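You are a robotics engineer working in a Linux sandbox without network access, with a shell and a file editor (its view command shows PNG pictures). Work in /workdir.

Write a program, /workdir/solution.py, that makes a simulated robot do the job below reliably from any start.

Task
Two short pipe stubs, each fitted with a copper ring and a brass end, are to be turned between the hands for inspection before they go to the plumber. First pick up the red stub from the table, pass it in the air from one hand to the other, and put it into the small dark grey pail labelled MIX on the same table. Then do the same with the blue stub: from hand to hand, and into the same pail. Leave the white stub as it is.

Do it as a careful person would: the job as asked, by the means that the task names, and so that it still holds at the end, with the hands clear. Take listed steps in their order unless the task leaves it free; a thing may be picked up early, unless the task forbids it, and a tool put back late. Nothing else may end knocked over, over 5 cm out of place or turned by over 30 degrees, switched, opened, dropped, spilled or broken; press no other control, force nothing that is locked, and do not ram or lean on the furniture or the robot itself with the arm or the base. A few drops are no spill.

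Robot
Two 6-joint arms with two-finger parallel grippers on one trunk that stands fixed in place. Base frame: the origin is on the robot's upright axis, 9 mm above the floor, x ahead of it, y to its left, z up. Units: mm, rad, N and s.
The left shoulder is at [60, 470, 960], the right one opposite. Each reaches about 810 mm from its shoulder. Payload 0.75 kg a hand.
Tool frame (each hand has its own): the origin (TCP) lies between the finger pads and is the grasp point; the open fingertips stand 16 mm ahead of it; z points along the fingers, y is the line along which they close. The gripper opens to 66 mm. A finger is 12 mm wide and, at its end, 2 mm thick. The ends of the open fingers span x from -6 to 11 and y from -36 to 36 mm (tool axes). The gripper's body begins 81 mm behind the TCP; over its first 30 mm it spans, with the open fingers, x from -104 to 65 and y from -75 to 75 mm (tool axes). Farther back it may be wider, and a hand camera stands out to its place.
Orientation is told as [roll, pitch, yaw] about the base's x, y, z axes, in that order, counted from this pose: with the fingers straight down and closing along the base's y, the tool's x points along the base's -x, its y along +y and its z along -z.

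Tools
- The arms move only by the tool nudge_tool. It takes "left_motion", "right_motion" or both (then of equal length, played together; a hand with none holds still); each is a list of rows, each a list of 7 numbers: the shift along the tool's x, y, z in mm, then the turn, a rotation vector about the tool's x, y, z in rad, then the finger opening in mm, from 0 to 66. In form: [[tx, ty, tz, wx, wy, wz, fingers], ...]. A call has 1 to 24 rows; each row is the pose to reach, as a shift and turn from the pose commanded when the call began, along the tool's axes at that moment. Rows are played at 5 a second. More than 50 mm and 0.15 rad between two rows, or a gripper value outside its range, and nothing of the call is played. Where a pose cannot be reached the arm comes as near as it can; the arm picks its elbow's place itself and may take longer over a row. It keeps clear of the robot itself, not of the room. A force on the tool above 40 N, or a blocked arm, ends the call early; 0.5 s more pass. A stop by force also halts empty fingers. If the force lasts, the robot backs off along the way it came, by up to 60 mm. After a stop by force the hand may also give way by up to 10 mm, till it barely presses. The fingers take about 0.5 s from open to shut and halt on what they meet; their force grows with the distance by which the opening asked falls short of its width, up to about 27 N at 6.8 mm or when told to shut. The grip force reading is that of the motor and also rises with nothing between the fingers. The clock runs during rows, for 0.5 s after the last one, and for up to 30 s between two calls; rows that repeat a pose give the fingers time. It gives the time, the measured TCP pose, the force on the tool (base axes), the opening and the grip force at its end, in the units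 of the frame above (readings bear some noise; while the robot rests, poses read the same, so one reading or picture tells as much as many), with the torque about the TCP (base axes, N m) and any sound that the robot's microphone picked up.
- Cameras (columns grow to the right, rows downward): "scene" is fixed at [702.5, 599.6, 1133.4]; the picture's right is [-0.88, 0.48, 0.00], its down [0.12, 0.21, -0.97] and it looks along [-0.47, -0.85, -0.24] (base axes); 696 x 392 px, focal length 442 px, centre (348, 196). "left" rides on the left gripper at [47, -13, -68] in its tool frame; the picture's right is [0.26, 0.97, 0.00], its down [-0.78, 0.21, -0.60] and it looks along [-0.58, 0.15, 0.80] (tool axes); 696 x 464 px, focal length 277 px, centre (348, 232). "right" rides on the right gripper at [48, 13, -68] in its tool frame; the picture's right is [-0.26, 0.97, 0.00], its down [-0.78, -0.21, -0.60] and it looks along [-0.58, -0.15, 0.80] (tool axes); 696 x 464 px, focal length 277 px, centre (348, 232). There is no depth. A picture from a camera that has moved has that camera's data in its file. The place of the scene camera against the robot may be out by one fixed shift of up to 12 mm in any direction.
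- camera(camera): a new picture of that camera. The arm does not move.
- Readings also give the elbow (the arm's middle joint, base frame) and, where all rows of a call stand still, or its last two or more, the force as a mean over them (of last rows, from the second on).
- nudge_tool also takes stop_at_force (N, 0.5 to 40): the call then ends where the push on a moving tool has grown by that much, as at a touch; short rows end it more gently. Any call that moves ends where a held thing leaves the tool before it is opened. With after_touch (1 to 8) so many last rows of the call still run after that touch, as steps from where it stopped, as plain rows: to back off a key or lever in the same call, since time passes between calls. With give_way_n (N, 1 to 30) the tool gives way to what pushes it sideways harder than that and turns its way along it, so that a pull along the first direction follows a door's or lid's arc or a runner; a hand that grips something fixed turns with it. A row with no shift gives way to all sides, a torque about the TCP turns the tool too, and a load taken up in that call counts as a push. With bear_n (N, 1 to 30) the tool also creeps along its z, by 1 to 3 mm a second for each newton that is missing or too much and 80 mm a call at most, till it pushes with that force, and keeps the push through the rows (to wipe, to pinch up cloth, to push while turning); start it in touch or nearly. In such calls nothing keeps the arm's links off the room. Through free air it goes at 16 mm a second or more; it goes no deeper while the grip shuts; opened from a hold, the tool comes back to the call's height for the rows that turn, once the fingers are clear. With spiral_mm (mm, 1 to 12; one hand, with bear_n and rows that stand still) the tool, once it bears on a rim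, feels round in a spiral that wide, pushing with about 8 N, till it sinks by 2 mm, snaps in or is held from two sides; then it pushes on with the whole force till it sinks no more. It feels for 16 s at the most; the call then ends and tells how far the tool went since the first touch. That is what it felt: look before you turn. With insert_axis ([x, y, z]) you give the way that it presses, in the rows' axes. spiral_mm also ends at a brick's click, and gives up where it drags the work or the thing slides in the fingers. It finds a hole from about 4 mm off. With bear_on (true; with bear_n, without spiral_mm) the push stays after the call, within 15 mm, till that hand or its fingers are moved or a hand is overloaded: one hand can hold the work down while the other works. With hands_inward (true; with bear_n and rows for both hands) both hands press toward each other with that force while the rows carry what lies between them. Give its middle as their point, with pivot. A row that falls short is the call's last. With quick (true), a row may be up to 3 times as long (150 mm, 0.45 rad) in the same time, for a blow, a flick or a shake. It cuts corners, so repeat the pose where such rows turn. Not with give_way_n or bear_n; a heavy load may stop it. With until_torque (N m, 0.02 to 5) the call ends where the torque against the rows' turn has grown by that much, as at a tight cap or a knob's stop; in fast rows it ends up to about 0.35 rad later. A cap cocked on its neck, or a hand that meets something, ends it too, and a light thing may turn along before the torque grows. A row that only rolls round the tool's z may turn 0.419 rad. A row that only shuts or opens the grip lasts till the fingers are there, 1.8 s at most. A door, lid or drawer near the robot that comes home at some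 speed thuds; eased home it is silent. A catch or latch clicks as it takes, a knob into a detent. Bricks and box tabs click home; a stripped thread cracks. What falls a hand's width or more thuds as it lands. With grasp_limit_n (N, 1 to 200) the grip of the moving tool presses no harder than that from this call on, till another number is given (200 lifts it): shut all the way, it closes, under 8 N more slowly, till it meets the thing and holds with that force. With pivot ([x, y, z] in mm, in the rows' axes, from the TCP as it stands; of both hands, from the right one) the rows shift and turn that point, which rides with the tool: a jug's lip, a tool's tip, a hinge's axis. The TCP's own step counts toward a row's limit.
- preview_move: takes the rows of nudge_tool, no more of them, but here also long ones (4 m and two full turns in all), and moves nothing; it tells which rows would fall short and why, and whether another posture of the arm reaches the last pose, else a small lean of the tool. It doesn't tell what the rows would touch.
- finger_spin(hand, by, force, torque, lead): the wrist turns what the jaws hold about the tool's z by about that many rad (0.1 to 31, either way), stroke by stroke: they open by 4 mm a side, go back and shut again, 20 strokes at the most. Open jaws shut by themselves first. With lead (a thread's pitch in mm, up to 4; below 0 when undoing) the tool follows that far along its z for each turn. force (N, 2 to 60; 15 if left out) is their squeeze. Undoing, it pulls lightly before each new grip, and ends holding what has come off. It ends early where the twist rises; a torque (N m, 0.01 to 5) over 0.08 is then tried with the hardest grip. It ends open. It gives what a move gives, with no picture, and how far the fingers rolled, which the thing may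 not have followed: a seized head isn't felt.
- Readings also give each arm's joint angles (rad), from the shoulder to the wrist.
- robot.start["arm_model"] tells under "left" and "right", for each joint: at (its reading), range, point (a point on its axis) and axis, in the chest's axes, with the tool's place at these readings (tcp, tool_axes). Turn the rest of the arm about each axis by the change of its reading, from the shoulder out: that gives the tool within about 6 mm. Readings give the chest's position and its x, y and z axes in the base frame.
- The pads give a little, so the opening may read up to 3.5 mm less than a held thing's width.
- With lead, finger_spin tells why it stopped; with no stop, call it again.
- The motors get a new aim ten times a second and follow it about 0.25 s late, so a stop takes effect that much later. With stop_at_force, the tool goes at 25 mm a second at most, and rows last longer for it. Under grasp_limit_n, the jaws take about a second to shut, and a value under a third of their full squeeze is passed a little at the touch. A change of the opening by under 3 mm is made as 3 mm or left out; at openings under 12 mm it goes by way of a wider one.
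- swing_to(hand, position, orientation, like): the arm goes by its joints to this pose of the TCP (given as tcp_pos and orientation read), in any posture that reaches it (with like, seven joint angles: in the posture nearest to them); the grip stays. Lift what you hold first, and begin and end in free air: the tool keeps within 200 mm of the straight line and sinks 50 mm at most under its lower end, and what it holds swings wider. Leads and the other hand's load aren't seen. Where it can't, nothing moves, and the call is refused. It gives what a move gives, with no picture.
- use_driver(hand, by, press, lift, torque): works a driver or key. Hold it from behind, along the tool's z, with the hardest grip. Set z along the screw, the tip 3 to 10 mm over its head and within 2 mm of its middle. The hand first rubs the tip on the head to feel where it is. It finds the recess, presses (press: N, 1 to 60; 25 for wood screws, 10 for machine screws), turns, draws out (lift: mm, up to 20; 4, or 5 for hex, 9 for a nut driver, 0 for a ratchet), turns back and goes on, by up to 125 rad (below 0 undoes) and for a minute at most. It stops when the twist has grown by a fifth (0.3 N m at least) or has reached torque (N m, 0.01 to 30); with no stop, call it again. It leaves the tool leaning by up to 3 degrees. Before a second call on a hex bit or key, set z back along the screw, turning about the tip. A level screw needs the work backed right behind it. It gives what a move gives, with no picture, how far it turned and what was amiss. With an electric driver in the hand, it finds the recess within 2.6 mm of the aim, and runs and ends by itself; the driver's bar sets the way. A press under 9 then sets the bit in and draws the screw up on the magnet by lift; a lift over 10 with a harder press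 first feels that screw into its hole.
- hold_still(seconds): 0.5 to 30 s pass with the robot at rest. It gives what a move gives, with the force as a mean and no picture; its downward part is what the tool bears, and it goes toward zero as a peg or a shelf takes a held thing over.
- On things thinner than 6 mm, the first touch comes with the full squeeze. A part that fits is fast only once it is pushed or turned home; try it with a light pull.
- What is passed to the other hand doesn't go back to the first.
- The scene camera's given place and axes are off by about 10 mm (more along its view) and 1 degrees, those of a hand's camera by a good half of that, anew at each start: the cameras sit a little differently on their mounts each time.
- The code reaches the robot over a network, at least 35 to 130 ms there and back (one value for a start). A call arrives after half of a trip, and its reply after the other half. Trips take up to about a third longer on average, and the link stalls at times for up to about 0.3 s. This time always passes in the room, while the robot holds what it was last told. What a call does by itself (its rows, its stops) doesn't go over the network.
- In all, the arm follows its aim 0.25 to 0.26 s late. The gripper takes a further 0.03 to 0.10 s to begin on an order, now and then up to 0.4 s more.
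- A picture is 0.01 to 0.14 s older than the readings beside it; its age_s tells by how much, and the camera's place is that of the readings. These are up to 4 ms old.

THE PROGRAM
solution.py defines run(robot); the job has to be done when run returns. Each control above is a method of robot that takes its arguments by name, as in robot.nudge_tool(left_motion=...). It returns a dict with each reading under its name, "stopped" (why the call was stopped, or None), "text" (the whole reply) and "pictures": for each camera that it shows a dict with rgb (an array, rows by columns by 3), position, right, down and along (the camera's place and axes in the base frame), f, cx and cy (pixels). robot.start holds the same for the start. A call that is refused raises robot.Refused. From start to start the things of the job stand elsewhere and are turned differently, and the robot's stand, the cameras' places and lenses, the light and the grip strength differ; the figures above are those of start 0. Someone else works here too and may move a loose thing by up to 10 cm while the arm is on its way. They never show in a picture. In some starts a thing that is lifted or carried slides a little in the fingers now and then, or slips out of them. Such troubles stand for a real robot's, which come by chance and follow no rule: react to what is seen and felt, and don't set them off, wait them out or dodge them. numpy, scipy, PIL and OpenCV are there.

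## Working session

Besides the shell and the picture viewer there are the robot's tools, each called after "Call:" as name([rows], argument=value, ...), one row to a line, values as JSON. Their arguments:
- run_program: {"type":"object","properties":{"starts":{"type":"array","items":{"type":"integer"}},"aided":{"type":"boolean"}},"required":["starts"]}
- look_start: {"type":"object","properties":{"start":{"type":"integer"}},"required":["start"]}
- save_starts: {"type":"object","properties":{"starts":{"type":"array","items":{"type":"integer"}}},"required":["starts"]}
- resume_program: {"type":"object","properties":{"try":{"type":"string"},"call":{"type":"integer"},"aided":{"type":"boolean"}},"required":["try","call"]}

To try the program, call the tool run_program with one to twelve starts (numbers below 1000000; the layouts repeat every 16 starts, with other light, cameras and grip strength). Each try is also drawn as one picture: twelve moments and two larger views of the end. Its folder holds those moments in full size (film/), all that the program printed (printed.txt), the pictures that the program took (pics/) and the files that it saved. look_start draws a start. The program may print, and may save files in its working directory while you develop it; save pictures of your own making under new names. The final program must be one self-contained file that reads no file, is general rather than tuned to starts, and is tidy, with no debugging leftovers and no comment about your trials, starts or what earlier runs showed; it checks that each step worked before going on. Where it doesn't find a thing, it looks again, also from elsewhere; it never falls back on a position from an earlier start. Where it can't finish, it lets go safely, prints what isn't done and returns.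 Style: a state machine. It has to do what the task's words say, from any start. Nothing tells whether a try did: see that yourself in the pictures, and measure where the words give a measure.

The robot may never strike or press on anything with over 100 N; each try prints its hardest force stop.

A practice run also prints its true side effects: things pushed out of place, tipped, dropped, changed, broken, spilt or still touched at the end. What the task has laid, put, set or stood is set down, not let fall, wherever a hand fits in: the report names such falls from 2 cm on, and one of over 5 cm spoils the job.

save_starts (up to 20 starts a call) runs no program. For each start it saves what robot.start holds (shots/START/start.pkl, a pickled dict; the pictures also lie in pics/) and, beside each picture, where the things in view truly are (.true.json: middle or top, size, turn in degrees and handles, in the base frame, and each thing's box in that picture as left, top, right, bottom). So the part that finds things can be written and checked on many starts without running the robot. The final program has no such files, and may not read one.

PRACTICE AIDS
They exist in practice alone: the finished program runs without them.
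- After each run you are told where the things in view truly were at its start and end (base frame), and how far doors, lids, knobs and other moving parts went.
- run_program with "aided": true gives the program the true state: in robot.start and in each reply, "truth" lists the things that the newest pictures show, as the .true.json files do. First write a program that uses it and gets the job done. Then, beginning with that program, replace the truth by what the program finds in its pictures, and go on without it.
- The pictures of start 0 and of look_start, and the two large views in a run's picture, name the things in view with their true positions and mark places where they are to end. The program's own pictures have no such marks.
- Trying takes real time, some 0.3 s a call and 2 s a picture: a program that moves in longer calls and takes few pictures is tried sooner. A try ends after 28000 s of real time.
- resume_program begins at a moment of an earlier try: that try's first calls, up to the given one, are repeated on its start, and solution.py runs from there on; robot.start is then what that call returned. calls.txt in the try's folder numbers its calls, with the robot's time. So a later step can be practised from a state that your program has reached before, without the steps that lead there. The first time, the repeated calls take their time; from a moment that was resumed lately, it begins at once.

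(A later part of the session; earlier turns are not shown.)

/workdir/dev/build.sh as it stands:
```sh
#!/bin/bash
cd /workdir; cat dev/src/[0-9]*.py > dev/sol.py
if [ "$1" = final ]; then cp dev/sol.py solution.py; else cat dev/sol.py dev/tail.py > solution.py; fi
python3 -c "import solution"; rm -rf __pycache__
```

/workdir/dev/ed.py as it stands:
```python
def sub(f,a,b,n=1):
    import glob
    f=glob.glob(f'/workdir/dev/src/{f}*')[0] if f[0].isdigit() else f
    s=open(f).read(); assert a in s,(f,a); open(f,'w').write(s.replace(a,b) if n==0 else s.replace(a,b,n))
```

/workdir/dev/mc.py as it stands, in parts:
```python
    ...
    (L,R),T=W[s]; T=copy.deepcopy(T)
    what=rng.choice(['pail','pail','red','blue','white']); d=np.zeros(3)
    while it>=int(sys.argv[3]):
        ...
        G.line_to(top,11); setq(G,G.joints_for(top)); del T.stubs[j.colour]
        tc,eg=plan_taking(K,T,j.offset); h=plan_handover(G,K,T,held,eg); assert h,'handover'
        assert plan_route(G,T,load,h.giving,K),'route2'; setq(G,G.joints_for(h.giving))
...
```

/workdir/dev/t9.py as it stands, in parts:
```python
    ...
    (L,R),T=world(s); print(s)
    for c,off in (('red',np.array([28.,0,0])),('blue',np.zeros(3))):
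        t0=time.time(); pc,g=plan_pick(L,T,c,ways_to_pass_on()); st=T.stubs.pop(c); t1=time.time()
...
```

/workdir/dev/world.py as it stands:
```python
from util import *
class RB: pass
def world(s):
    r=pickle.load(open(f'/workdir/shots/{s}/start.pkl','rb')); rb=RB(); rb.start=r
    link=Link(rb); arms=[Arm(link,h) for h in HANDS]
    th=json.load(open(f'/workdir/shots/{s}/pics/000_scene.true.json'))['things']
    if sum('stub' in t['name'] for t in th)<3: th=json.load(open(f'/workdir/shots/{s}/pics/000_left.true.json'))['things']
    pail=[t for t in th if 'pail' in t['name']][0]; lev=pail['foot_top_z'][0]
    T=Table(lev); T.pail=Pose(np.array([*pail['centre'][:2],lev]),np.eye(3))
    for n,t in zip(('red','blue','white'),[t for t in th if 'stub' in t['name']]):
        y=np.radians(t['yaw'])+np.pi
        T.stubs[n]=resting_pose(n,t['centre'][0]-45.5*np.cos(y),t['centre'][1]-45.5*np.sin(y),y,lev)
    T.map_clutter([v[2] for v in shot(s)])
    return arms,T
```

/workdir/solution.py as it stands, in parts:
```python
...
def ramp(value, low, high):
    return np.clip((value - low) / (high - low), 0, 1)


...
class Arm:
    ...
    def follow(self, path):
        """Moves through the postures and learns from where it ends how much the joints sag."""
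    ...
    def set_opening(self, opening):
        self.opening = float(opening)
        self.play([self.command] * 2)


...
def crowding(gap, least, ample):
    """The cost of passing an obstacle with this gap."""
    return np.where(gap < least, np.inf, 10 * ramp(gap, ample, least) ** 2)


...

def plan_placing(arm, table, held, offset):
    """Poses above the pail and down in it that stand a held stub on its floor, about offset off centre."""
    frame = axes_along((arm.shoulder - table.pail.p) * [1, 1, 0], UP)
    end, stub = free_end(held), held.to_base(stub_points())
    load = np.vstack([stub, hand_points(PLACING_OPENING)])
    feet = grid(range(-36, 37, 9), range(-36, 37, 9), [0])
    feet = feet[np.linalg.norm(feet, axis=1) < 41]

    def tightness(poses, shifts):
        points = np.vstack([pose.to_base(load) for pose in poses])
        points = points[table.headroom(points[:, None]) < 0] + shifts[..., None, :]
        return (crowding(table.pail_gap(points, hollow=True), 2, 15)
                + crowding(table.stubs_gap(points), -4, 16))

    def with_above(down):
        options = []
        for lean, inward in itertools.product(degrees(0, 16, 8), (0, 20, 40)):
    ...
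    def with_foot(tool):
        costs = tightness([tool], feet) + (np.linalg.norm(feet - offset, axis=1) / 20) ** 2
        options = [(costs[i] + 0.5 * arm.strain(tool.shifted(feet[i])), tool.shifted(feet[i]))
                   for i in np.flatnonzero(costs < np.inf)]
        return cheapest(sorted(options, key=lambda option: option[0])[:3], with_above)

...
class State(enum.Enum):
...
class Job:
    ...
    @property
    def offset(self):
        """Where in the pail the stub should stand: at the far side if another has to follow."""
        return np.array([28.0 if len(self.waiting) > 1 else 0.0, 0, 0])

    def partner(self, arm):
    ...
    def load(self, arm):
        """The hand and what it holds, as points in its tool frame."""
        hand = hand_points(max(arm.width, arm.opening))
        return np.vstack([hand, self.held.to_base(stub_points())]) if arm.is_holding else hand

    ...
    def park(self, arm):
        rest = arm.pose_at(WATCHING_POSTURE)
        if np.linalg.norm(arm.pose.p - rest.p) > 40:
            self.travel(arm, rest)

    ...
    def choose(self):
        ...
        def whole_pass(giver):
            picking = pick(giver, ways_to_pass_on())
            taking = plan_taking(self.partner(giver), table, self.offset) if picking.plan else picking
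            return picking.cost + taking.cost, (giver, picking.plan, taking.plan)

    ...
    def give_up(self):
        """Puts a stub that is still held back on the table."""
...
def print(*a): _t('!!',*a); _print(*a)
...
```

```bash
cd /workdir/dev; python3 - <<'E'
from ed import sub
sub('55','''def plan_placing(arm, table, held, offset):
    """Poses above the pail and down in it that stand a held stub on its floor, about offset off centre."""''','''def plan_placing(arm, table, held, leave_room):
    """Poses above the pail and down in it that stand a held stub on its floor.

    To leave room for another one, the stub goes well off centre and away from the robot.
    """''')
sub('55','''    feet = feet[np.linalg.norm(feet, axis=1) < 41]
''','''    feet = feet[np.linalg.norm(feet, axis=1) < 41]
    in_the_way = crowding(np.linalg.norm(feet, axis=1), 0, 30) + 3 * ramp(feet[:, 0], 27, -27) ** 2
''')
sub('55','(np.linalg.norm(feet - offset, axis=1) / 20) ** 2','leave_room * in_the_way')
sub('55','offset','leave_room',0)
sub('60','''    def offset(self):
        """Where in the pail the stub should stand: at the far side if another has to follow."""
        return np.array([28.0 if len(self.waiting) > 1 else 0.0, 0, 0])
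''','''    def more_to_come(self):
        return len(self.waiting) > 1
''')
sub('60','self.offset','self.more_to_come',0)
sub('t9.py',"np.array([28.,0,0])","True"); sub('t9.py',"np.zeros(3)","False"); sub('mc.py','j.offset','j.more_to_come',0)
E
bash build.sh; python3 t9.py 0 7 8 12 | grep -v G | cut -c1-110
cat > inject.py <<'E'

# ======== fault injection, practice only
_done=set()
def _scen(j):
    k=int(abs(j.link.robot.start['left_tcp_pos'][0])*10)+len(j.waiting)*STEP
    return SCEN[k%len(SCEN)]
def _drop(j,arm): arm.set_opening(40); arm.set_opening(0)
def _hook(name,table):
    fn=getattr(Job,name)
    def g(s):
        sc=_scen(s)
        if sc in table and s.colour not in _done:
            _done.add(s.colour); print('inject',sc); r=table[sc](s)
            if r: return r
        return fn(s)
    setattr(Job,name,g)
def _up(s): s.give_up(); return State.RECOVER
_hook('carry',{'A':lambda s:(s.park(s.giver),_drop(s,s.taker))[1],'C':_up})
_hook('take',{'B':lambda s:_drop(s,s.giver),'E':_up})
_hook('set_down',{'D':lambda s:_drop(s,s.taker)})
E
(echo; echo "SCEN='ABCDE'; STEP=2"; cat inject.py) >> ../solution.py
python3 - <<'E'
import pickle
for s in range(16):
    k=int(abs(pickle.load(open(f'/workdir/shots/{s}/start.pkl','rb'))['left_tcp_pos'][0])*10); print(s,k%60,'ABCDE'[(k+4)%5]+'ABCDE'[(k+2)%5],end='; ')
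E
```

```text
0
  P 0.2 68 [27. -9.  4.] [-0.  0.] gaps hand 15 stub 15 path 15 other 106 [ 1.1 -0.2  0.9  0.7] 1.14
  P 0.7 68 [-18. -18.   5.] [-0.14  0.  ] gaps hand 15 stub 21 path 15 other 17 [ 1.1 -0.2  1.1  0.7] 1.09
7
  P 8.9 56 [18. 18.  6.] [ 0.14 -0.  ] gaps hand 5 stub 19 path 5 other 127 [ 0.8  0.   0.7 -0. ] 1.02
  P 14.2 56 [-18. -18.  16.] [0. 0.] gaps hand 5 stub 22 path 5 other 27 [ 0.9 -0.   0.8  0. ] 1.08
8
  P 1.7 68 [18. 18.  5.] [0.14 0.  ] gaps hand 14 stub 20 path 14 other 141 [ 0.9  0.   0.8 -0. ] 0.96
  P 5.9 68 [-9. -9.  4.] [0. 0.] gaps hand 8 stub 31 path 8 other 9 [ 0.9 -0.   1.   0. ] 1.06
12
  P 1.0 68 [27. 18.  6.] [ 0.14 -0.  ] gaps hand 13 stub 13 path 13 other 146 [ 1.  -0.3  0.9  0.7] 1.05
  P 1.8 68 [-18.  18.   6.] [0.   0.21] gaps hand 14 stub 21 path 14 other 15 [0.9 0.  1.1 0.6] 1.24
0 29 DB; 1 29 DB; 2 49 DB; 3 56 AD; 4 15 EC; 5 5 EC; 6 56 AD; 7 26 AD; 8 35 EC; 9 31 AD; 10 20 EC; 11 3 CA; 12 34 DB; 13 4 DB; 14 45 EC; 15 9 DB; 
```

Call:
run_program(starts=[0,3,5,11,6], aided=true)

```text
start 0: the program ran to its end; ended at 640 s after 373 calls; force stops 0; side effects: stub blue on the floor; picture: runs/011_start0/film.png
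truly, at the start (base frame, mm): pipe stub with ring middle [443.0, 114.0, 761.0], turned -115.0 degrees; mixing pail middle [487.0, -67.0, 814.0], turned -86.0 degrees; pipe stub with ring middle [359.0, 59.0, 761.0], turned -87.0 degrees; socket case right catch middle [301.0, 314.0, 808.0], turned to 0.0 degrees (shut 0.0, open 80.0); pipe stub with ring middle [387.0, -90.0, 761.0], turned -87.0 degrees; socket case lid middle [388.0, 397.0, 824.0], turned to -0.0 degrees (shut 0.0, open 100.0); socket case middle [389.0, 397.0, 781.0], turned -87.0 degrees; socket case left catch middle [292.0, 470.0, 808.0], turned to 0.0 degrees (shut 0.0, open 80.0)
truly, at the end (base frame, mm): pipe stub with ring middle [520.0, -36.0, 812.0], turned -113.0 degrees; mixing pail middle [487.0, -66.0, 814.0], turned -86.0 degrees; socket case right catch middle [301.0, 314.0, 808.0], turned to 0.0 degrees (shut 0.0, open 80.0); socket case lid middle [388.0, 397.0, 824.0], turned to -0.0 degrees (shut 0.0, open 100.0); socket case left catch middle [292.0, 470.0, 808.0], turned to 0.0 degrees (shut 0.0, open 80.0); pipe stub with ring middle [387.0, -90.0, 761.0], turned -87.0 degrees; socket case middle [389.0, 397.0, 781.0], turned -87.0 degrees
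truly, parts that move: socket case right catch turns from 0 (shut) to 80 (open) degrees: 0 at the start, 0 to 0 on the way, 0 at the end; socket case lid turns from 0 (shut) to 100 (open) degrees: -0 at the start, -0 to -0 on the way, -0 at the end; socket case left catch turns from 0 (shut) to 80 (open) degrees: 0 at the start, 0 to 0 on the way, 0 at the end; marking case lid turns from 0 (shut) to 100 (open) degrees: -0 at the start, -0 to -0 on the way, -0 at the end; marking case left catch turns from 0 (shut) to 80 (open) degrees: 0 at the start, 0 to 0 on the way, 0 at the end
inject D
SET_DOWN: the red stub isn't in the right hand
inject B
TAKE: the blue stub isn't where it should be handed over
LOCATE: the blue stub isn't to be seen
LOCATE: the blue stub isn't to be seen
LOCATE: the blue stub isn't to be seen
LOCATE: the blue stub isn't to be seen
LOCATE: the blue stub isn't to be seen
LOCATE: the blue stub isn't to be seen
LOCATE: the blue stub isn't to be seen
LOCATE: the blue stub isn't to be seen
LOCATE: the blue stub isn't to be seen
Not done: the blue stub hasn't been passed on and put into the pail.

start 3: the program ran to its end; ended at 547 s after 229 calls; force stops 0; side effects: none; picture: runs/011_start3/film.png
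truly, at the start (base frame, mm): pipe stub with ring middle [419.0, 63.0, 776.0], turned 113.0 degrees; mixing pail middle [506.0, -86.0, 829.0], turned 17.0 degrees; pipe stub with ring middle [364.0, 45.0, 776.0], turned -84.0 degrees; socket case right catch middle [296.0, 298.0, 823.0], turned to 0.0 degrees (shut 0.0, open 80.0); pipe stub with ring middle [398.0, -103.0, 776.0], turned -84.0 degrees; socket case lid middle [379.0, 384.0, 839.0], turned to -0.0 degrees (shut 0.0, open 100.0); socket case middle [381.0, 384.0, 796.0], turned -84.0 degrees; socket case left catch middle [281.0, 453.0, 823.0], turned to 0.0 degrees (shut 0.0, open 80.0)
truly, at the end (base frame, mm): pipe stub with ring middle [337.0, 34.0, 786.0], turned -8.0 degrees; mixing pail middle [506.0, -86.0, 829.0], turned 17.0 degrees; pipe stub with ring middle [363.0, 44.0, 776.0], turned -84.0 degrees; socket case right catch middle [296.0, 298.0, 823.0], turned to 0.0 degrees (shut 0.0, open 80.0); socket case lid middle [379.0, 384.0, 839.0], turned to -0.0 degrees (shut 0.0, open 100.0); socket case left catch middle [281.0, 453.0, 823.0], turned to 0.0 degrees (shut 0.0, open 80.0); pipe stub with ring middle [398.0, -103.0, 776.0], turned -84.0 degrees; socket case middle [381.0, 384.0, 796.0], turned -84.0 degrees
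truly, parts that move: socket case right catch turns from 0 (shut) to 80 (open) degrees: 0 at the start, 0 to 0 on the way, 0 at the end; socket case lid turns from 0 (shut) to 100 (open) degrees: -0 at the start, -0 to -0 on the way, -0 at the end; socket case left catch turns from 0 (shut) to 80 (open) degrees: 0 at the start, 0 to 0 on the way, 0 at the end; marking case lid turns from 0 (shut) to 100 (open) degrees: -0 at the start, -0 to -0 on the way, -0 at the end; marking case left catch turns from 0 (shut) to 80 (open) degrees: 0 at the start, 0 to 0 on the way, 0 at the end
inject A
CARRY: the red stub isn't in the right hand
PICK_UP: the red stub isn't between the fingers
PICK_UP: the red stub isn't between the fingers
PICK_UP: the red stub isn't between the fingers
PICK_UP: the red stub isn't between the fingers
PICK_UP: the red stub isn't between the fingers
PICK_UP: the red stub isn't between the fingers
PICK_UP: the red stub isn't between the fingers
APPROACH: the red stub is no longer where it was
APPROACH: the red stub is no longer where it was
Not done: the red stub hasn't been passed on and put into the pail.
Not done: the blue stub hasn't been passed on and put into the pail.

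start 5: the program ran to its end; ended at 318 s after 166 calls; force stops 0; side effects: none; picture: runs/011_start5/film.png
truly, at the start (base frame, mm): pipe stub with ring middle [413.0, 85.0, 770.0], turned -177.0 degrees; mixing pail middle [457.0, -75.0, 823.0], turned 80.0 degrees; pipe stub with ring middle [298.0, 40.0, 770.0], turned 51.0 degrees; pipe stub with ring middle [345.0, -79.0, 770.0], turned -87.0 degrees; socket case right catch middle [257.0, 325.0, 817.0], turned to 0.0 degrees (shut 0.0, open 80.0); socket case lid middle [344.0, 408.0, 833.0], turned to -0.0 degrees (shut 0.0, open 100.0); socket case middle [346.0, 408.0, 790.0], turned -87.0 degrees; socket case left catch middle [248.0, 480.0, 817.0], turned to 0.0 degrees (shut 0.0, open 80.0)
truly, at the end (base frame, mm): pipe stub with ring middle [484.0, -68.0, 821.0], turned 106.0 degrees; mixing pail middle [457.0, -75.0, 823.0], turned 80.0 degrees; pipe stub with ring middle [452.0, -93.0, 821.0], turned 106.0 degrees; socket case right catch middle [257.0, 325.0, 817.0], turned to 0.0 degrees (shut 0.0, open 80.0); socket case lid middle [344.0, 408.0, 833.0], turned to -0.0 degrees (shut 0.0, open 100.0); pipe stub with ring middle [345.0, -79.0, 770.0], turned -87.0 degrees; socket case middle [346.0, 408.0, 790.0], turned -87.0 degrees
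truly, parts that move: socket case right catch turns from 0 (shut) to 80 (open) degrees: 0 at the start, 0 to 0 on the way, 0 at the end; socket case lid turns from 0 (shut) to 100 (open) degrees: -0 at the start, -0 to -0 on the way, -0 at the end; socket case left catch turns from 0 (shut) to 80 (open) degrees: 0 at the start, 0 to 0 on the way, 0 at the end; marking case lid turns from 0 (shut) to 100 (open) degrees: -0 at the start, -0 to -0 on the way, -0 at the end
inject E
inject C

start 11: the program ran to its end; ended at 429 s after 172 calls; force stops 0; side effects: none; picture: runs/011_start11/film.png
truly, at the start (base frame, mm): pipe stub with ring middle [375.0, 38.0, 773.0], turned 89.0 degrees; mixing pail middle [508.0, -27.0, 825.0], turned -91.0 degrees; pipe stub with ring middle [330.0, 21.0, 773.0], turned -90.0 degrees; socket case right catch middle [285.0, 279.0, 819.0], turned to 0.0 degrees (shut 0.0, open 80.0); pipe stub with ring middle [351.0, -128.0, 773.0], turned -90.0 degrees; socket case lid middle [376.0, 358.0, 835.0], turned to -0.0 degrees (shut 0.0, open 100.0); socket case middle [378.0, 358.0, 793.0], turned -90.0 degrees; socket case left catch middle [284.0, 435.0, 819.0], turned to 0.0 degrees (shut 0.0, open 80.0)
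truly, at the end (base frame, mm): pipe stub with ring middle [525.0, 6.0, 823.0], turned -98.0 degrees; mixing pail middle [510.0, -28.0, 825.0], turned -90.0 degrees; pipe stub with ring middle [420.0, -15.0, 773.0], turned 97.0 degrees; socket case right catch middle [285.0, 279.0, 819.0], turned to 0.0 degrees (shut 0.0, open 80.0); socket case lid middle [376.0, 358.0, 835.0], turned to -0.0 degrees (shut 0.0, open 100.0); pipe stub with ring middle [351.0, -128.0, 773.0], turned -90.0 degrees; socket case middle [378.0, 358.0, 793.0], turned -90.0 degrees
truly, parts that move: socket case right catch turns from 0 (shut) to 80 (open) degrees: 0 at the start, 0 to 0 on the way, 0 at the end; socket case lid turns from 0 (shut) to 100 (open) degrees: -0 at the start, -0 to -0 on the way, -0 at the end; socket case left catch turns from 0 (shut) to 80 (open) degrees: 0 at the start, 0 to 0 on the way, 0 at the end; marking case lid turns from 0 (shut) to 100 (open) degrees: -0 at the start, -0 to -0 on the way, -0 at the end; marking case left catch turns from 0 (shut) to 80 (open) degrees: 0 at the start, 0 to 0 on the way, 0 at the end; marking case right catch turns from 0 (shut) to 80 (open) degrees: 0 at the start, 0 to 0 on the way, 0 at the end
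inject C
APPROACH: the blue stub is no longer where it was
inject A
CARRY: the blue stub isn't in the right hand
CHOOSE: the hands can't get the blue stub from where it is into the pail
CHOOSE: the hands can't get the blue stub from where it is into the pail
CHOOSE: the hands can't get the blue stub from where it is into the pail
CHOOSE: the hands can't get the blue stub from where it is into the pail
CHOOSE: the hands can't get the blue stub from where it is into the pail
CHOOSE: the hands can't get the blue stub from where it is into the pail
CHOOSE: the hands can't get the blue stub from where it is into the pail
CHOOSE: the hands can't get the blue stub from where it is into the pail
Not done: the blue stub hasn't been passed on and put into the pail.

start 6: the program ran to its end; ended at 281 s after 82 calls; force stops 0; side effects: none; picture: runs/011_start6/film.png
truly, at the start (base frame, mm): pipe stub with ring middle [345.0, 86.0, 768.0], turned -87.0 degrees; mixing pail middle [453.0, -108.0, 820.0], turned 32.0 degrees; pipe stub with ring middle [273.0, 35.0, 768.0], turned -66.0 degrees; pipe stub with ring middle [316.0, -116.0, 768.0], turned -87.0 degrees; socket case right catch middle [231.0, 288.0, 814.0], turned to 0.0 degrees (shut 0.0, open 80.0); socket case lid middle [318.0, 371.0, 830.0], turned to -0.0 degrees (shut 0.0, open 100.0); socket case middle [320.0, 371.0, 788.0], turned -87.0 degrees; socket case left catch middle [223.0, 444.0, 814.0], turned to 0.0 degrees (shut 0.0, open 80.0)
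truly, at the end (base frame, mm): pipe stub with ring middle [466.0, 141.0, 768.0], turned -166.0 degrees; mixing pail middle [453.0, -108.0, 820.0], turned 32.0 degrees; pipe stub with ring middle [273.0, 35.0, 768.0], turned -66.0 degrees; socket case right catch middle [231.0, 288.0, 814.0], turned to 0.0 degrees (shut 0.0, open 80.0); socket case lid middle [318.0, 371.0, 830.0], turned to -0.0 degrees (shut 0.0, open 100.0); socket case left catch middle [223.0, 444.0, 814.0], turned to 0.0 degrees (shut 0.0, open 80.0); pipe stub with ring middle [316.0, -116.0, 768.0], turned -87.0 degrees; socket case middle [320.0, 371.0, 788.0], turned -87.0 degrees
truly, parts that move: socket case right catch turns from 0 (shut) to 80 (open) degrees: 0 at the start, 0 to 0 on the way, 0 at the end; socket case lid turns from 0 (shut) to 100 (open) degrees: -0 at the start, -0 to -0 on the way, -0 at the end; socket case left catch turns from 0 (shut) to 80 (open) degrees: 0 at the start, 0 to 0 on the way, 0 at the end; marking case lid turns from 0 (shut) to 100 (open) degrees: -0 at the start, -0 to -0 on the way, -0 at the end; marking case left catch turns from 0 (shut) to 80 (open) degrees: 0 at the start, 0 to 0 on the way, 0 at the end
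inject A
CARRY: the red stub isn't in the right hand
CHOOSE: the hands can't get the red stub from where it is into the pail
CHOOSE: the hands can't get the red stub from where it is into the pail
CHOOSE: the hands can't get the red stub from where it is into the pail
CHOOSE: the hands can't get the red stub from where it is into the pail
CHOOSE: the hands can't get the red stub from where it is into the pail
CHOOSE: the hands can't get the red stub from where it is into the pail
CHOOSE: the hands can't get the red stub from where it is into the pail
CHOOSE: the hands can't get the red stub from where it is into the pail
CHOOSE: the hands can't get the red stub from where it is into the pail
Not done: the red stub hasn't been passed on and put into the pail.
Not done: the blue stub hasn't been passed on and put into the pail.
```

```bash
cd /workdir; ls; ls dev dev/src; wc -l dev/src/*.py; ls tries 2>/dev/null | tail -20
```

```text
dev
pics
runs
shots
solution.py
start0
summ.py
dev:
around.sh
base0.py
bench.py
build.sh
cal.pkl
ed.py
err.pkl
ev.py
fing.py
fr.pkl
inject.py
kin.py
lay.py
lg.py
maps.py
mc.py
sheet.py
sol.py
src
src_v1
t1.py
t10.py
t11.py
t12.py
t13.py
t14.py
t15.py
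t16.py
t17.py
t17b.py
t18.py
t2.py
t3.py
t4.py
t5.py
t6.py
t7.py
t8.py
t9.py
tail.py
tr.sh
util.py
world.py

dev/src:
00_head.py
10_geom.py
20_view.py
30_stub.py
35_pail.py
40_arm.py
45_calib.py
50_plan.py
55_choose.py
60_job.py
   39 dev/src/00_head.py
   80 dev/src/10_geom.py
  155 dev/src/20_view.py
  264 dev/src/30_stub.py
  134 dev/src/35_pail.py
  219 dev/src/40_arm.py
   67 dev/src/45_calib.py
  124 dev/src/50_plan.py
  274 dev/src/55_choose.py
  412 dev/src/60_job.py
 1768 total
```

```bash
cd /workdir/dev; cat src/60_job.py
```

```text
# ---------------------------------------------------------------- the job

# Tilt, bank and spin of the hand in degrees: views from many sides tell the joints' offsets.
SURVEY_VIEWS = ((30, 15, -100), (12, -12, -35), (36, -15, 30), (18, 15, 100))
SEARCH_PLACES = WORK_AREA + [[0, 0], [0, 150], [-40, -150], [160, 60], [140, -100], [-100, 60]]
MOST_SETBACKS = 10


class State(enum.Enum):
    SURVEY = enum.auto()
    LOCATE = enum.auto()
    CHOOSE = enum.auto()
    APPROACH = enum.auto()
    PICK_UP = enum.auto()
    PRESENT = enum.auto()
    TAKE = enum.auto()
    HAND_OFF = enum.auto()
    CARRY = enum.auto()
    SET_DOWN = enum.auto()
    CONFIRM = enum.auto()
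    RECOVER = enum.auto()
    GIVE_UP = enum.auto()
    FINISH = enum.auto()
    END = enum.auto()


class Job:
    """The state machine. Each state is the method of its name, which gives the next state."""

    def __init__(self, robot):
        self.link = Link(robot)
        self.giver, self.taker = self.arms = [Arm(self.link, name) for name in HANDS]
        self.table = Table(USUAL_LEVEL)
        self.waiting = ["red", "blue"]
        self.pail_alarms = []
        self.begin_stub()

    def begin_stub(self):
        self.passed = False
        self.held = self.grip = self.end_grip = self.handover = self.placing = None
        self.ways_tried = []
        self.setbacks = 0

    def run(self):
        state = State.SURVEY
        while state is not State.END:
            try:
                state = getattr(self, state.name.lower())()
            except Trouble as trouble:
                print(f"{state.name}: {trouble}")
                self.setbacks += 1
                state = {State.GIVE_UP: State.FINISH, State.FINISH: State.END}.get(
                    state, State.RECOVER if self.setbacks < MOST_SETBACKS else State.GIVE_UP)
        for colour in self.waiting:
            print(f"Not done: the {colour} stub hasn't been passed on and put into the pail.")

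    @property
    def colour(self):
        return self.waiting[0]

    @property
    def carrier(self):
        return self.taker if self.passed else self.giver

    @property
    def more_to_come(self):
        return len(self.waiting) > 1

    def partner(self, arm):
        return self.giver if arm is self.taker else self.taker

    # ------------------------------------------------------------ moves

    def load(self, arm):
        """The hand and what it holds, as points in its tool frame."""
        hand = hand_points(max(arm.width, arm.opening))
        return np.vstack([hand, self.held.to_base(stub_points())]) if arm.is_holding else hand

    def is_low(self, arm):
        return self.table.headroom(arm.pose.to_base(self.load(arm))) < -RIM_CLEARANCE / 2

    def rise(self, arm):
        top = plan_rise(arm, self.table, self.load(arm))
        if not top:
            raise Trouble(f"there is no way up for the {arm.name} hand")
        arm.slide_to(top)

    def travel(self, arm, goal):
        if self.is_low(arm):
            self.rise(arm)
        route = goal and plan_route(arm, self.table, self.load(arm), goal, self.partner(arm))
        if not route:
            raise Trouble(f"there is no clear way for the {arm.name} hand")
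        arm.swing_through(route)

    def park(self, arm):
        rest = arm.pose_at(WATCHING_POSTURE)
        if np.linalg.norm(arm.pose.p - rest.p) > 40:
            self.travel(arm, rest)

    def let_go(self, arm, opening):
        """Opens the fingers so far and draws the hand away."""
        arm.set_opening(opening)
        if self.is_low(arm):
            self.rise(arm)
        else:
            retreats = [arm.pose.advanced(-back) for back in (STAND_OFF, 50, 35, 0)]
            arm.slide_to(min(retreats, key=lambda pose: arm.joints_for(pose) is None))
        arm.opening = WIDE_OPEN

    # ------------------------------------------------------------ looks

    def views_of(self, places):
        """Views of these places on the table, by one hand and then, if that is empty, the other."""
        for arm in [self.carrier] if self.carrier.is_holding else self.arms:
            self.park(self.partner(arm))
            for place in places:
                lookout = plan_lookout(arm, self.table, self.load(arm), np.r_[place, self.table.level + 20])
                if lookout:
                    self.travel(arm, lookout)
                    yield self.check_hold(arm) if arm.is_holding else arm.look()

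    def note_stubs(self, view):
        """Updates the stubs that a view shows on the table; gives the seen pose of the one in turn."""
        table, in_turn = self.table, None
        for colour in (*self.waiting[self.carrier.is_holding:], "white"):
            known = table.stubs.get(colour)
            seen = find_lying_stub(view, colour, table.level, 6, known)
            if colour == self.colour and self.held:
                seen = max(seen, find_standing_stub(view, colour, table.level),
                           key=lambda sighting: sighting.merit if sighting else 0)
            if not seen or seen.doubt > 5:
                continue
            if colour == self.colour:
                in_turn = seen.pose
            if colour == self.colour or not known or stray(known, seen.pose) > 12 + 3 * seen.doubt:
                table.stubs[colour] = settled(seen.pose, RING_END, table.level + BLOCK_HALF)
        return in_turn

    def pail_in(self, view):
        """The middle of the pail's foot, if a view shows the pail well."""
        seen = find_pail(view, self.table.pail.p, 120, 3, 0.02)
        if seen and seen.doubt < 5:
            return np.r_[seen.pose.to_base(PAIL_HEIGHT * UP)[:2], self.table.level]
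        return None

    def note_pail(self, view):
        foot = self.pail_in(view)
        if foot is not None:
            self.table.move_pail(foot)
        return foot is not None

    def watch_pail(self, slack=12):
        """Has the parked hand make sure that the pail is where it was; tells whether it saw it."""
        busy = self.carrier
        view = self.partner(busy).look()
        view.hide(busy.pose.to_base(HAND_BODY))
        view.hide_fingers(busy.pose, busy.width)
        foot = self.pail_in(view)
        if foot is None:
            return False
        if all(np.linalg.norm(foot - known) > slack for known in (self.table.pail.p, *self.pail_alarms)):
            self.pail_alarms.append(foot)
            self.table.move_pail(foot)
            raise Trouble("the pail is no longer where it was")
        return True

    def check_hold(self, arm):
        """Makes sure that the arm holds the stub and sees how it sits; gives the view past it."""
        if not arm.is_holding:
            raise Trouble(f"the {self.colour} stub isn't in the {arm.name} hand")
        view = arm.look()
        seen = find_held_stub(view, self.colour, arm.pose, self.held, 0)
        if seen:
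            self.held = arm.pose.inverse() @ seen.pose
        view.hide((arm.pose @ self.held).to_base(stub_points()))
        return view

    # ------------------------------------------------------------ states

    def survey(self):
        """Looks at the table from several sides, which also calibrates cameras and joints."""
        table = self.table
        target = np.r_[SEARCH_PLACES[self.setbacks % len(SEARCH_PLACES)], table.level]
        shots = {arm: [arm.shoot()] for arm in self.arms}
        self.giver.swing_through([WATCHING_POSTURE])
        for arm in (self.taker, self.giver):
            poses = [facing(arm, target, *angles, np.array([-45, 0, 280]))
                     for angles in np.radians(SURVEY_VIEWS) * [1, arm.mirror, arm.mirror]]
            postures = [arm.joints_for(pose) for pose in poses if arm.strain(pose) < np.inf]
            for posture in (*postures, WATCHING_POSTURE):
                arm.swing_through([posture])
                shots[arm].append(arm.shoot())
            arm.adjust_camera(shots[arm], table.level)
        for level_doubt, lean_doubt in ((25, 0.08), (10, 0.03)):
            observations = [seen for arm in self.arms for shot in shots[arm]
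                            for seen in observe(arm, *shot, table.level, level_doubt, lean_doubt)]
            if sum(seen.name == "pail" for seen in observations) < 2:
                raise Trouble("the pail isn't to be seen")
            table.level, things = calibrate(self.arms, observations)
        table.pail, table.stubs = things.pop("pail"), things
        table.map_clutter([arm.view_of(*shot, arm.width) for arm in self.arms for shot in shots[arm]])
        return State.LOCATE

    def locate(self):
        """Looks from place to place until it has seen the pail and, unless it is held, the stub."""
        table, holding = self.table, self.carrier.is_holding
        last = table.stubs.pop(self.colour, None)
        places = [table.pail.p[:2], *([last.to_base(PIPE_MIDDLE)[:2]] if last else []), *SEARCH_PLACES]
        pail_seen = False
        for view in self.views_of(places):
            if not pail_seen:
                pail_seen = self.note_pail(view)
                if pail_seen and self.held and not holding and self.stub_in_pail(view):
                    return State.CONFIRM if self.passed else State.GIVE_UP
            self.note_stubs(view)
            if pail_seen and holding:
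                return State.CARRY if self.passed else State.PRESENT
            if pail_seen and self.colour in table.stubs:
                return State.CHOOSE
        raise Trouble(f"the {self.colour + ' stub' if pail_seen else 'pail'} isn't to be seen")

    def choose(self):
        """Settles how to grip the stub and, if no hand has had it yet, which one picks it up."""
        table = self.table

        def pick(arm, ways):
            return plan_pick(arm, table, self.colour,
                             [(cost + 2 * self.ways_tried[:-1].count(way), way) for cost, way in ways])

        def whole_pass(giver):
            picking = pick(giver, ways_to_pass_on())
            taking = plan_taking(self.partner(giver), table, self.more_to_come) if picking.plan else picking
            return picking.cost + taking.cost, (giver, picking.plan, taking.plan)

        if self.passed:
            self.grip = pick(self.taker, ways_to_place(self.taker, table, self.more_to_come)).plan
        else:
            plan = cheapest([(0, self.giver), (np.inf if self.held else 5, self.taker)], whole_pass).plan
            giver, self.grip, self.end_grip = plan or (self.giver, None, None)
            self.giver, self.taker = giver, self.partner(giver)
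        if not self.grip:
            raise Trouble(f"the hands can't get the {self.colour} stub from where it is into the pail")
        self.ways_tried.append(self.grip.way)
        return State.APPROACH

    def approach(self):
        """Comes down on the stub in steps, looking at it and its surroundings before each."""
        arm, table, grip = self.carrier, self.table, self.grip
        stub = table.stubs[self.colour]
        planned = stub @ grip.tool
        cost = approach_cost(table, self.colour, planned, grip)
        self.park(self.partner(arm))
        self.travel(arm, planned.advanced(-grip.approach))
        arm.opening = grip.opening
        for back, slack in ((STAND_OFF, 20), (30, 15), (0, 10)):
            seen = self.note_stubs(view := arm.look()) or self.stub_at_fingers(view, stub)
            if not seen or stray(seen, stub) > slack:
                raise Trouble(f"the {self.colour} stub is no longer where it was")
            self.watch_pail()
            if approach_cost(table, self.colour, planned, grip) > cost + 2:
                raise Trouble("another stub has come in the way")
            stub = settled(seen, grip.way.along)
            arm.slide_to((stub @ grip.tool).advanced(-back), within=None if back else 2)
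        table.stubs[self.colour] = stub
        return State.PICK_UP

    def stub_at_fingers(self, view, stub):
        seen = find_held_stub(view, self.colour, stub @ self.grip.tool, self.grip.tool.inverse(), 3)
        return seen and seen.pose

    def stub_in_pail(self, view):
        foot = self.placing.down.to_base(free_end(self.held)) if self.placing else self.table.pail.p
        return find_stub_in_pail(view, self.colour, self.table.pail, foot)

    def pick_up(self):
        """Sees that the stub is between the fingers, grips it and lifts it."""
        arm, stub = self.carrier, self.table.stubs[self.colour]
        seen = self.stub_at_fingers(arm.look(), stub)
        if not seen or stray(seen, stub) > 8:
            raise Trouble(f"the {self.colour} stub isn't between the fingers")
        arm.set_opening(0)
        self.held = pinched(arm.pose.inverse() @ settled(seen, self.grip.way.along))
        if not arm.is_holding:
            raise Trouble(f"the fingers missed the {self.colour} stub")
        self.rise(arm)
        del self.table.stubs[self.colour]
        return State.CARRY if self.passed else State.PRESENT

    def present(self):
        """Holds the stub up with its open end toward the other hand."""
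        self.park(self.taker)
        self.check_hold(self.giver)
        self.watch_pail()
        end_grip = self.end_grip or plan_taking(self.taker, self.table, self.more_to_come).plan
        self.handover = end_grip and plan_handover(self.giver, self.taker, self.table, self.held, end_grip)
        if not self.handover:
            raise Trouble("the hands can't pass the stub on as it is held")
        self.travel(self.giver, self.handover.giving)
        self.check_hold(self.giver)
        return State.TAKE

    def take(self):
        """Brings the second hand onto the open end in steps, looking before each, and grips."""
        arm, stub = self.taker, self.giver.pose @ self.held
        self.travel(arm, self.taking_pose(stub).advanced(-STAND_OFF))
        arm.opening = TAKING_OPENING
        for back, doubt in ((35, 12), (0, 4), (0, 3)):
            seen = find_held_stub(arm.look(), self.colour, stub @ self.held.inverse(), self.held, doubt)
            if not seen or not self.giver.is_holding:
                raise Trouble(f"the {self.colour} stub isn't where it should be handed over")
            stub = seen.pose
            arm.slide_to(self.taking_pose(stub).advanced(-back), within=None if back else 1.5)
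        arm.set_opening(0)
        if not arm.is_holding:
            raise Trouble(f"the second hand missed the {self.colour} stub")
        return State.HAND_OFF

    def taking_pose(self, stub):
        pose = stub @ self.handover.taking
        giving_hand = self.giver.pose.to_base(hand_points(TAKING_OPENING))
        if cloud_gap(giving_hand, pose.to_base(hand_points(TAKING_OPENING))) < 6:
            raise Trouble("the hands would touch")
        return pose

    def hand_off(self):
        """The first hand lets go and draws back."""
        self.passed, self.held = True, self.handover.taking.inverse()
        self.let_go(self.giver, TAKING_OPENING)
        return State.CARRY

    def carry(self):
        """Takes the stub to above the pail, and checks both there."""
        arm, table = self.taker, self.table
        self.park(self.giver)
        self.check_hold(arm)
        for _ in range(3):
            held, pail = self.held, table.pail
            placing = plan_placing(arm, table, held, self.more_to_come).plan
            if not placing:
                raise Trouble("the hand can't bring the stub into the pail")
            self.travel(arm, placing.above)
            if not any([self.note_pail(self.check_hold(arm)), self.watch_pail()]):
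                raise Trouble("the pail isn't under the hand")
            shift = table.pail.p - pail.p + placing.down.R @ (free_end(held) - free_end(self.held))
            self.placing = Placing(*(pose.shifted(shift) for pose in placing))
            if (stray(held, self.held) < 8 and np.linalg.norm(shift) < 15
                    and (np.linalg.norm(shift) < 3 or arm.strain(self.placing.down) < np.inf)):
                return State.SET_DOWN
        raise Trouble("the stub or the pail doesn't stay where it is seen")

    def set_down(self):
        """Stands the stub on the pail's floor, lets go and draws the hand out."""
        arm, (above, down) = self.taker, self.placing
        arm.slide_to(above)
        arm.slide_to(between(above, down, 0.35), within=6)
        self.watch_pail(slack=25)
        held = self.held
        self.check_hold(arm)
        if stray(held, self.held) > 12:
            raise Trouble(f"the {self.colour} stub has slid in the fingers")
        arm.slide_to(down.shifted(down.R @ (free_end(held) - free_end(self.held))), within=10)
        arm.set_opening(PLACING_OPENING)
        arm.slide_to(above)
        arm.opening = WIDE_OPEN
        return State.CONFIRM

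    def confirm(self):
        """Looks into the pail for the stub."""
        table = self.table
        for view in self.views_of([table.pail.p[:2]]):
            stub = self.note_pail(view) and self.stub_in_pail(view)
            if stub:
                table.stubs[self.waiting.pop(0)] = stub
                self.begin_stub()
                return State.LOCATE if self.waiting else State.FINISH
        raise Trouble(f"the {self.colour} stub doesn't show in the pail")

    def recover(self):
        """Frees the empty hands and goes on from wherever the stub is now."""
        if not self.table.pail:
            return State.SURVEY
        if self.taker.is_holding and not self.passed:
            return State.HAND_OFF
        self.end_grip = None
        for arm in (self.partner(self.carrier), self.carrier):
            if not arm.is_holding and arm.opening < WIDE_OPEN:
                self.let_go(arm, max(arm.opening, PLACING_OPENING))
        return State.LOCATE

    def give_up(self):
        """Puts a stub that is still held back on the table."""
        arm = self.carrier
        if arm.is_holding:
            self.park(self.partner(arm))
            placing = plan_putting_back(arm, self.table, self.held)
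            if not placing:
                raise Trouble(f"there is no room to put the {self.colour} stub down")
            self.travel(arm, placing.above)
            arm.slide_to(placing.down)
            self.let_go(arm, TAKING_OPENING)
        return State.FINISH

    def finish(self):
        """Takes both hands clear of the table."""
        for arm in self.arms:
            self.park(arm)
        return State.END


def run(robot):
    Job(robot).run()
```

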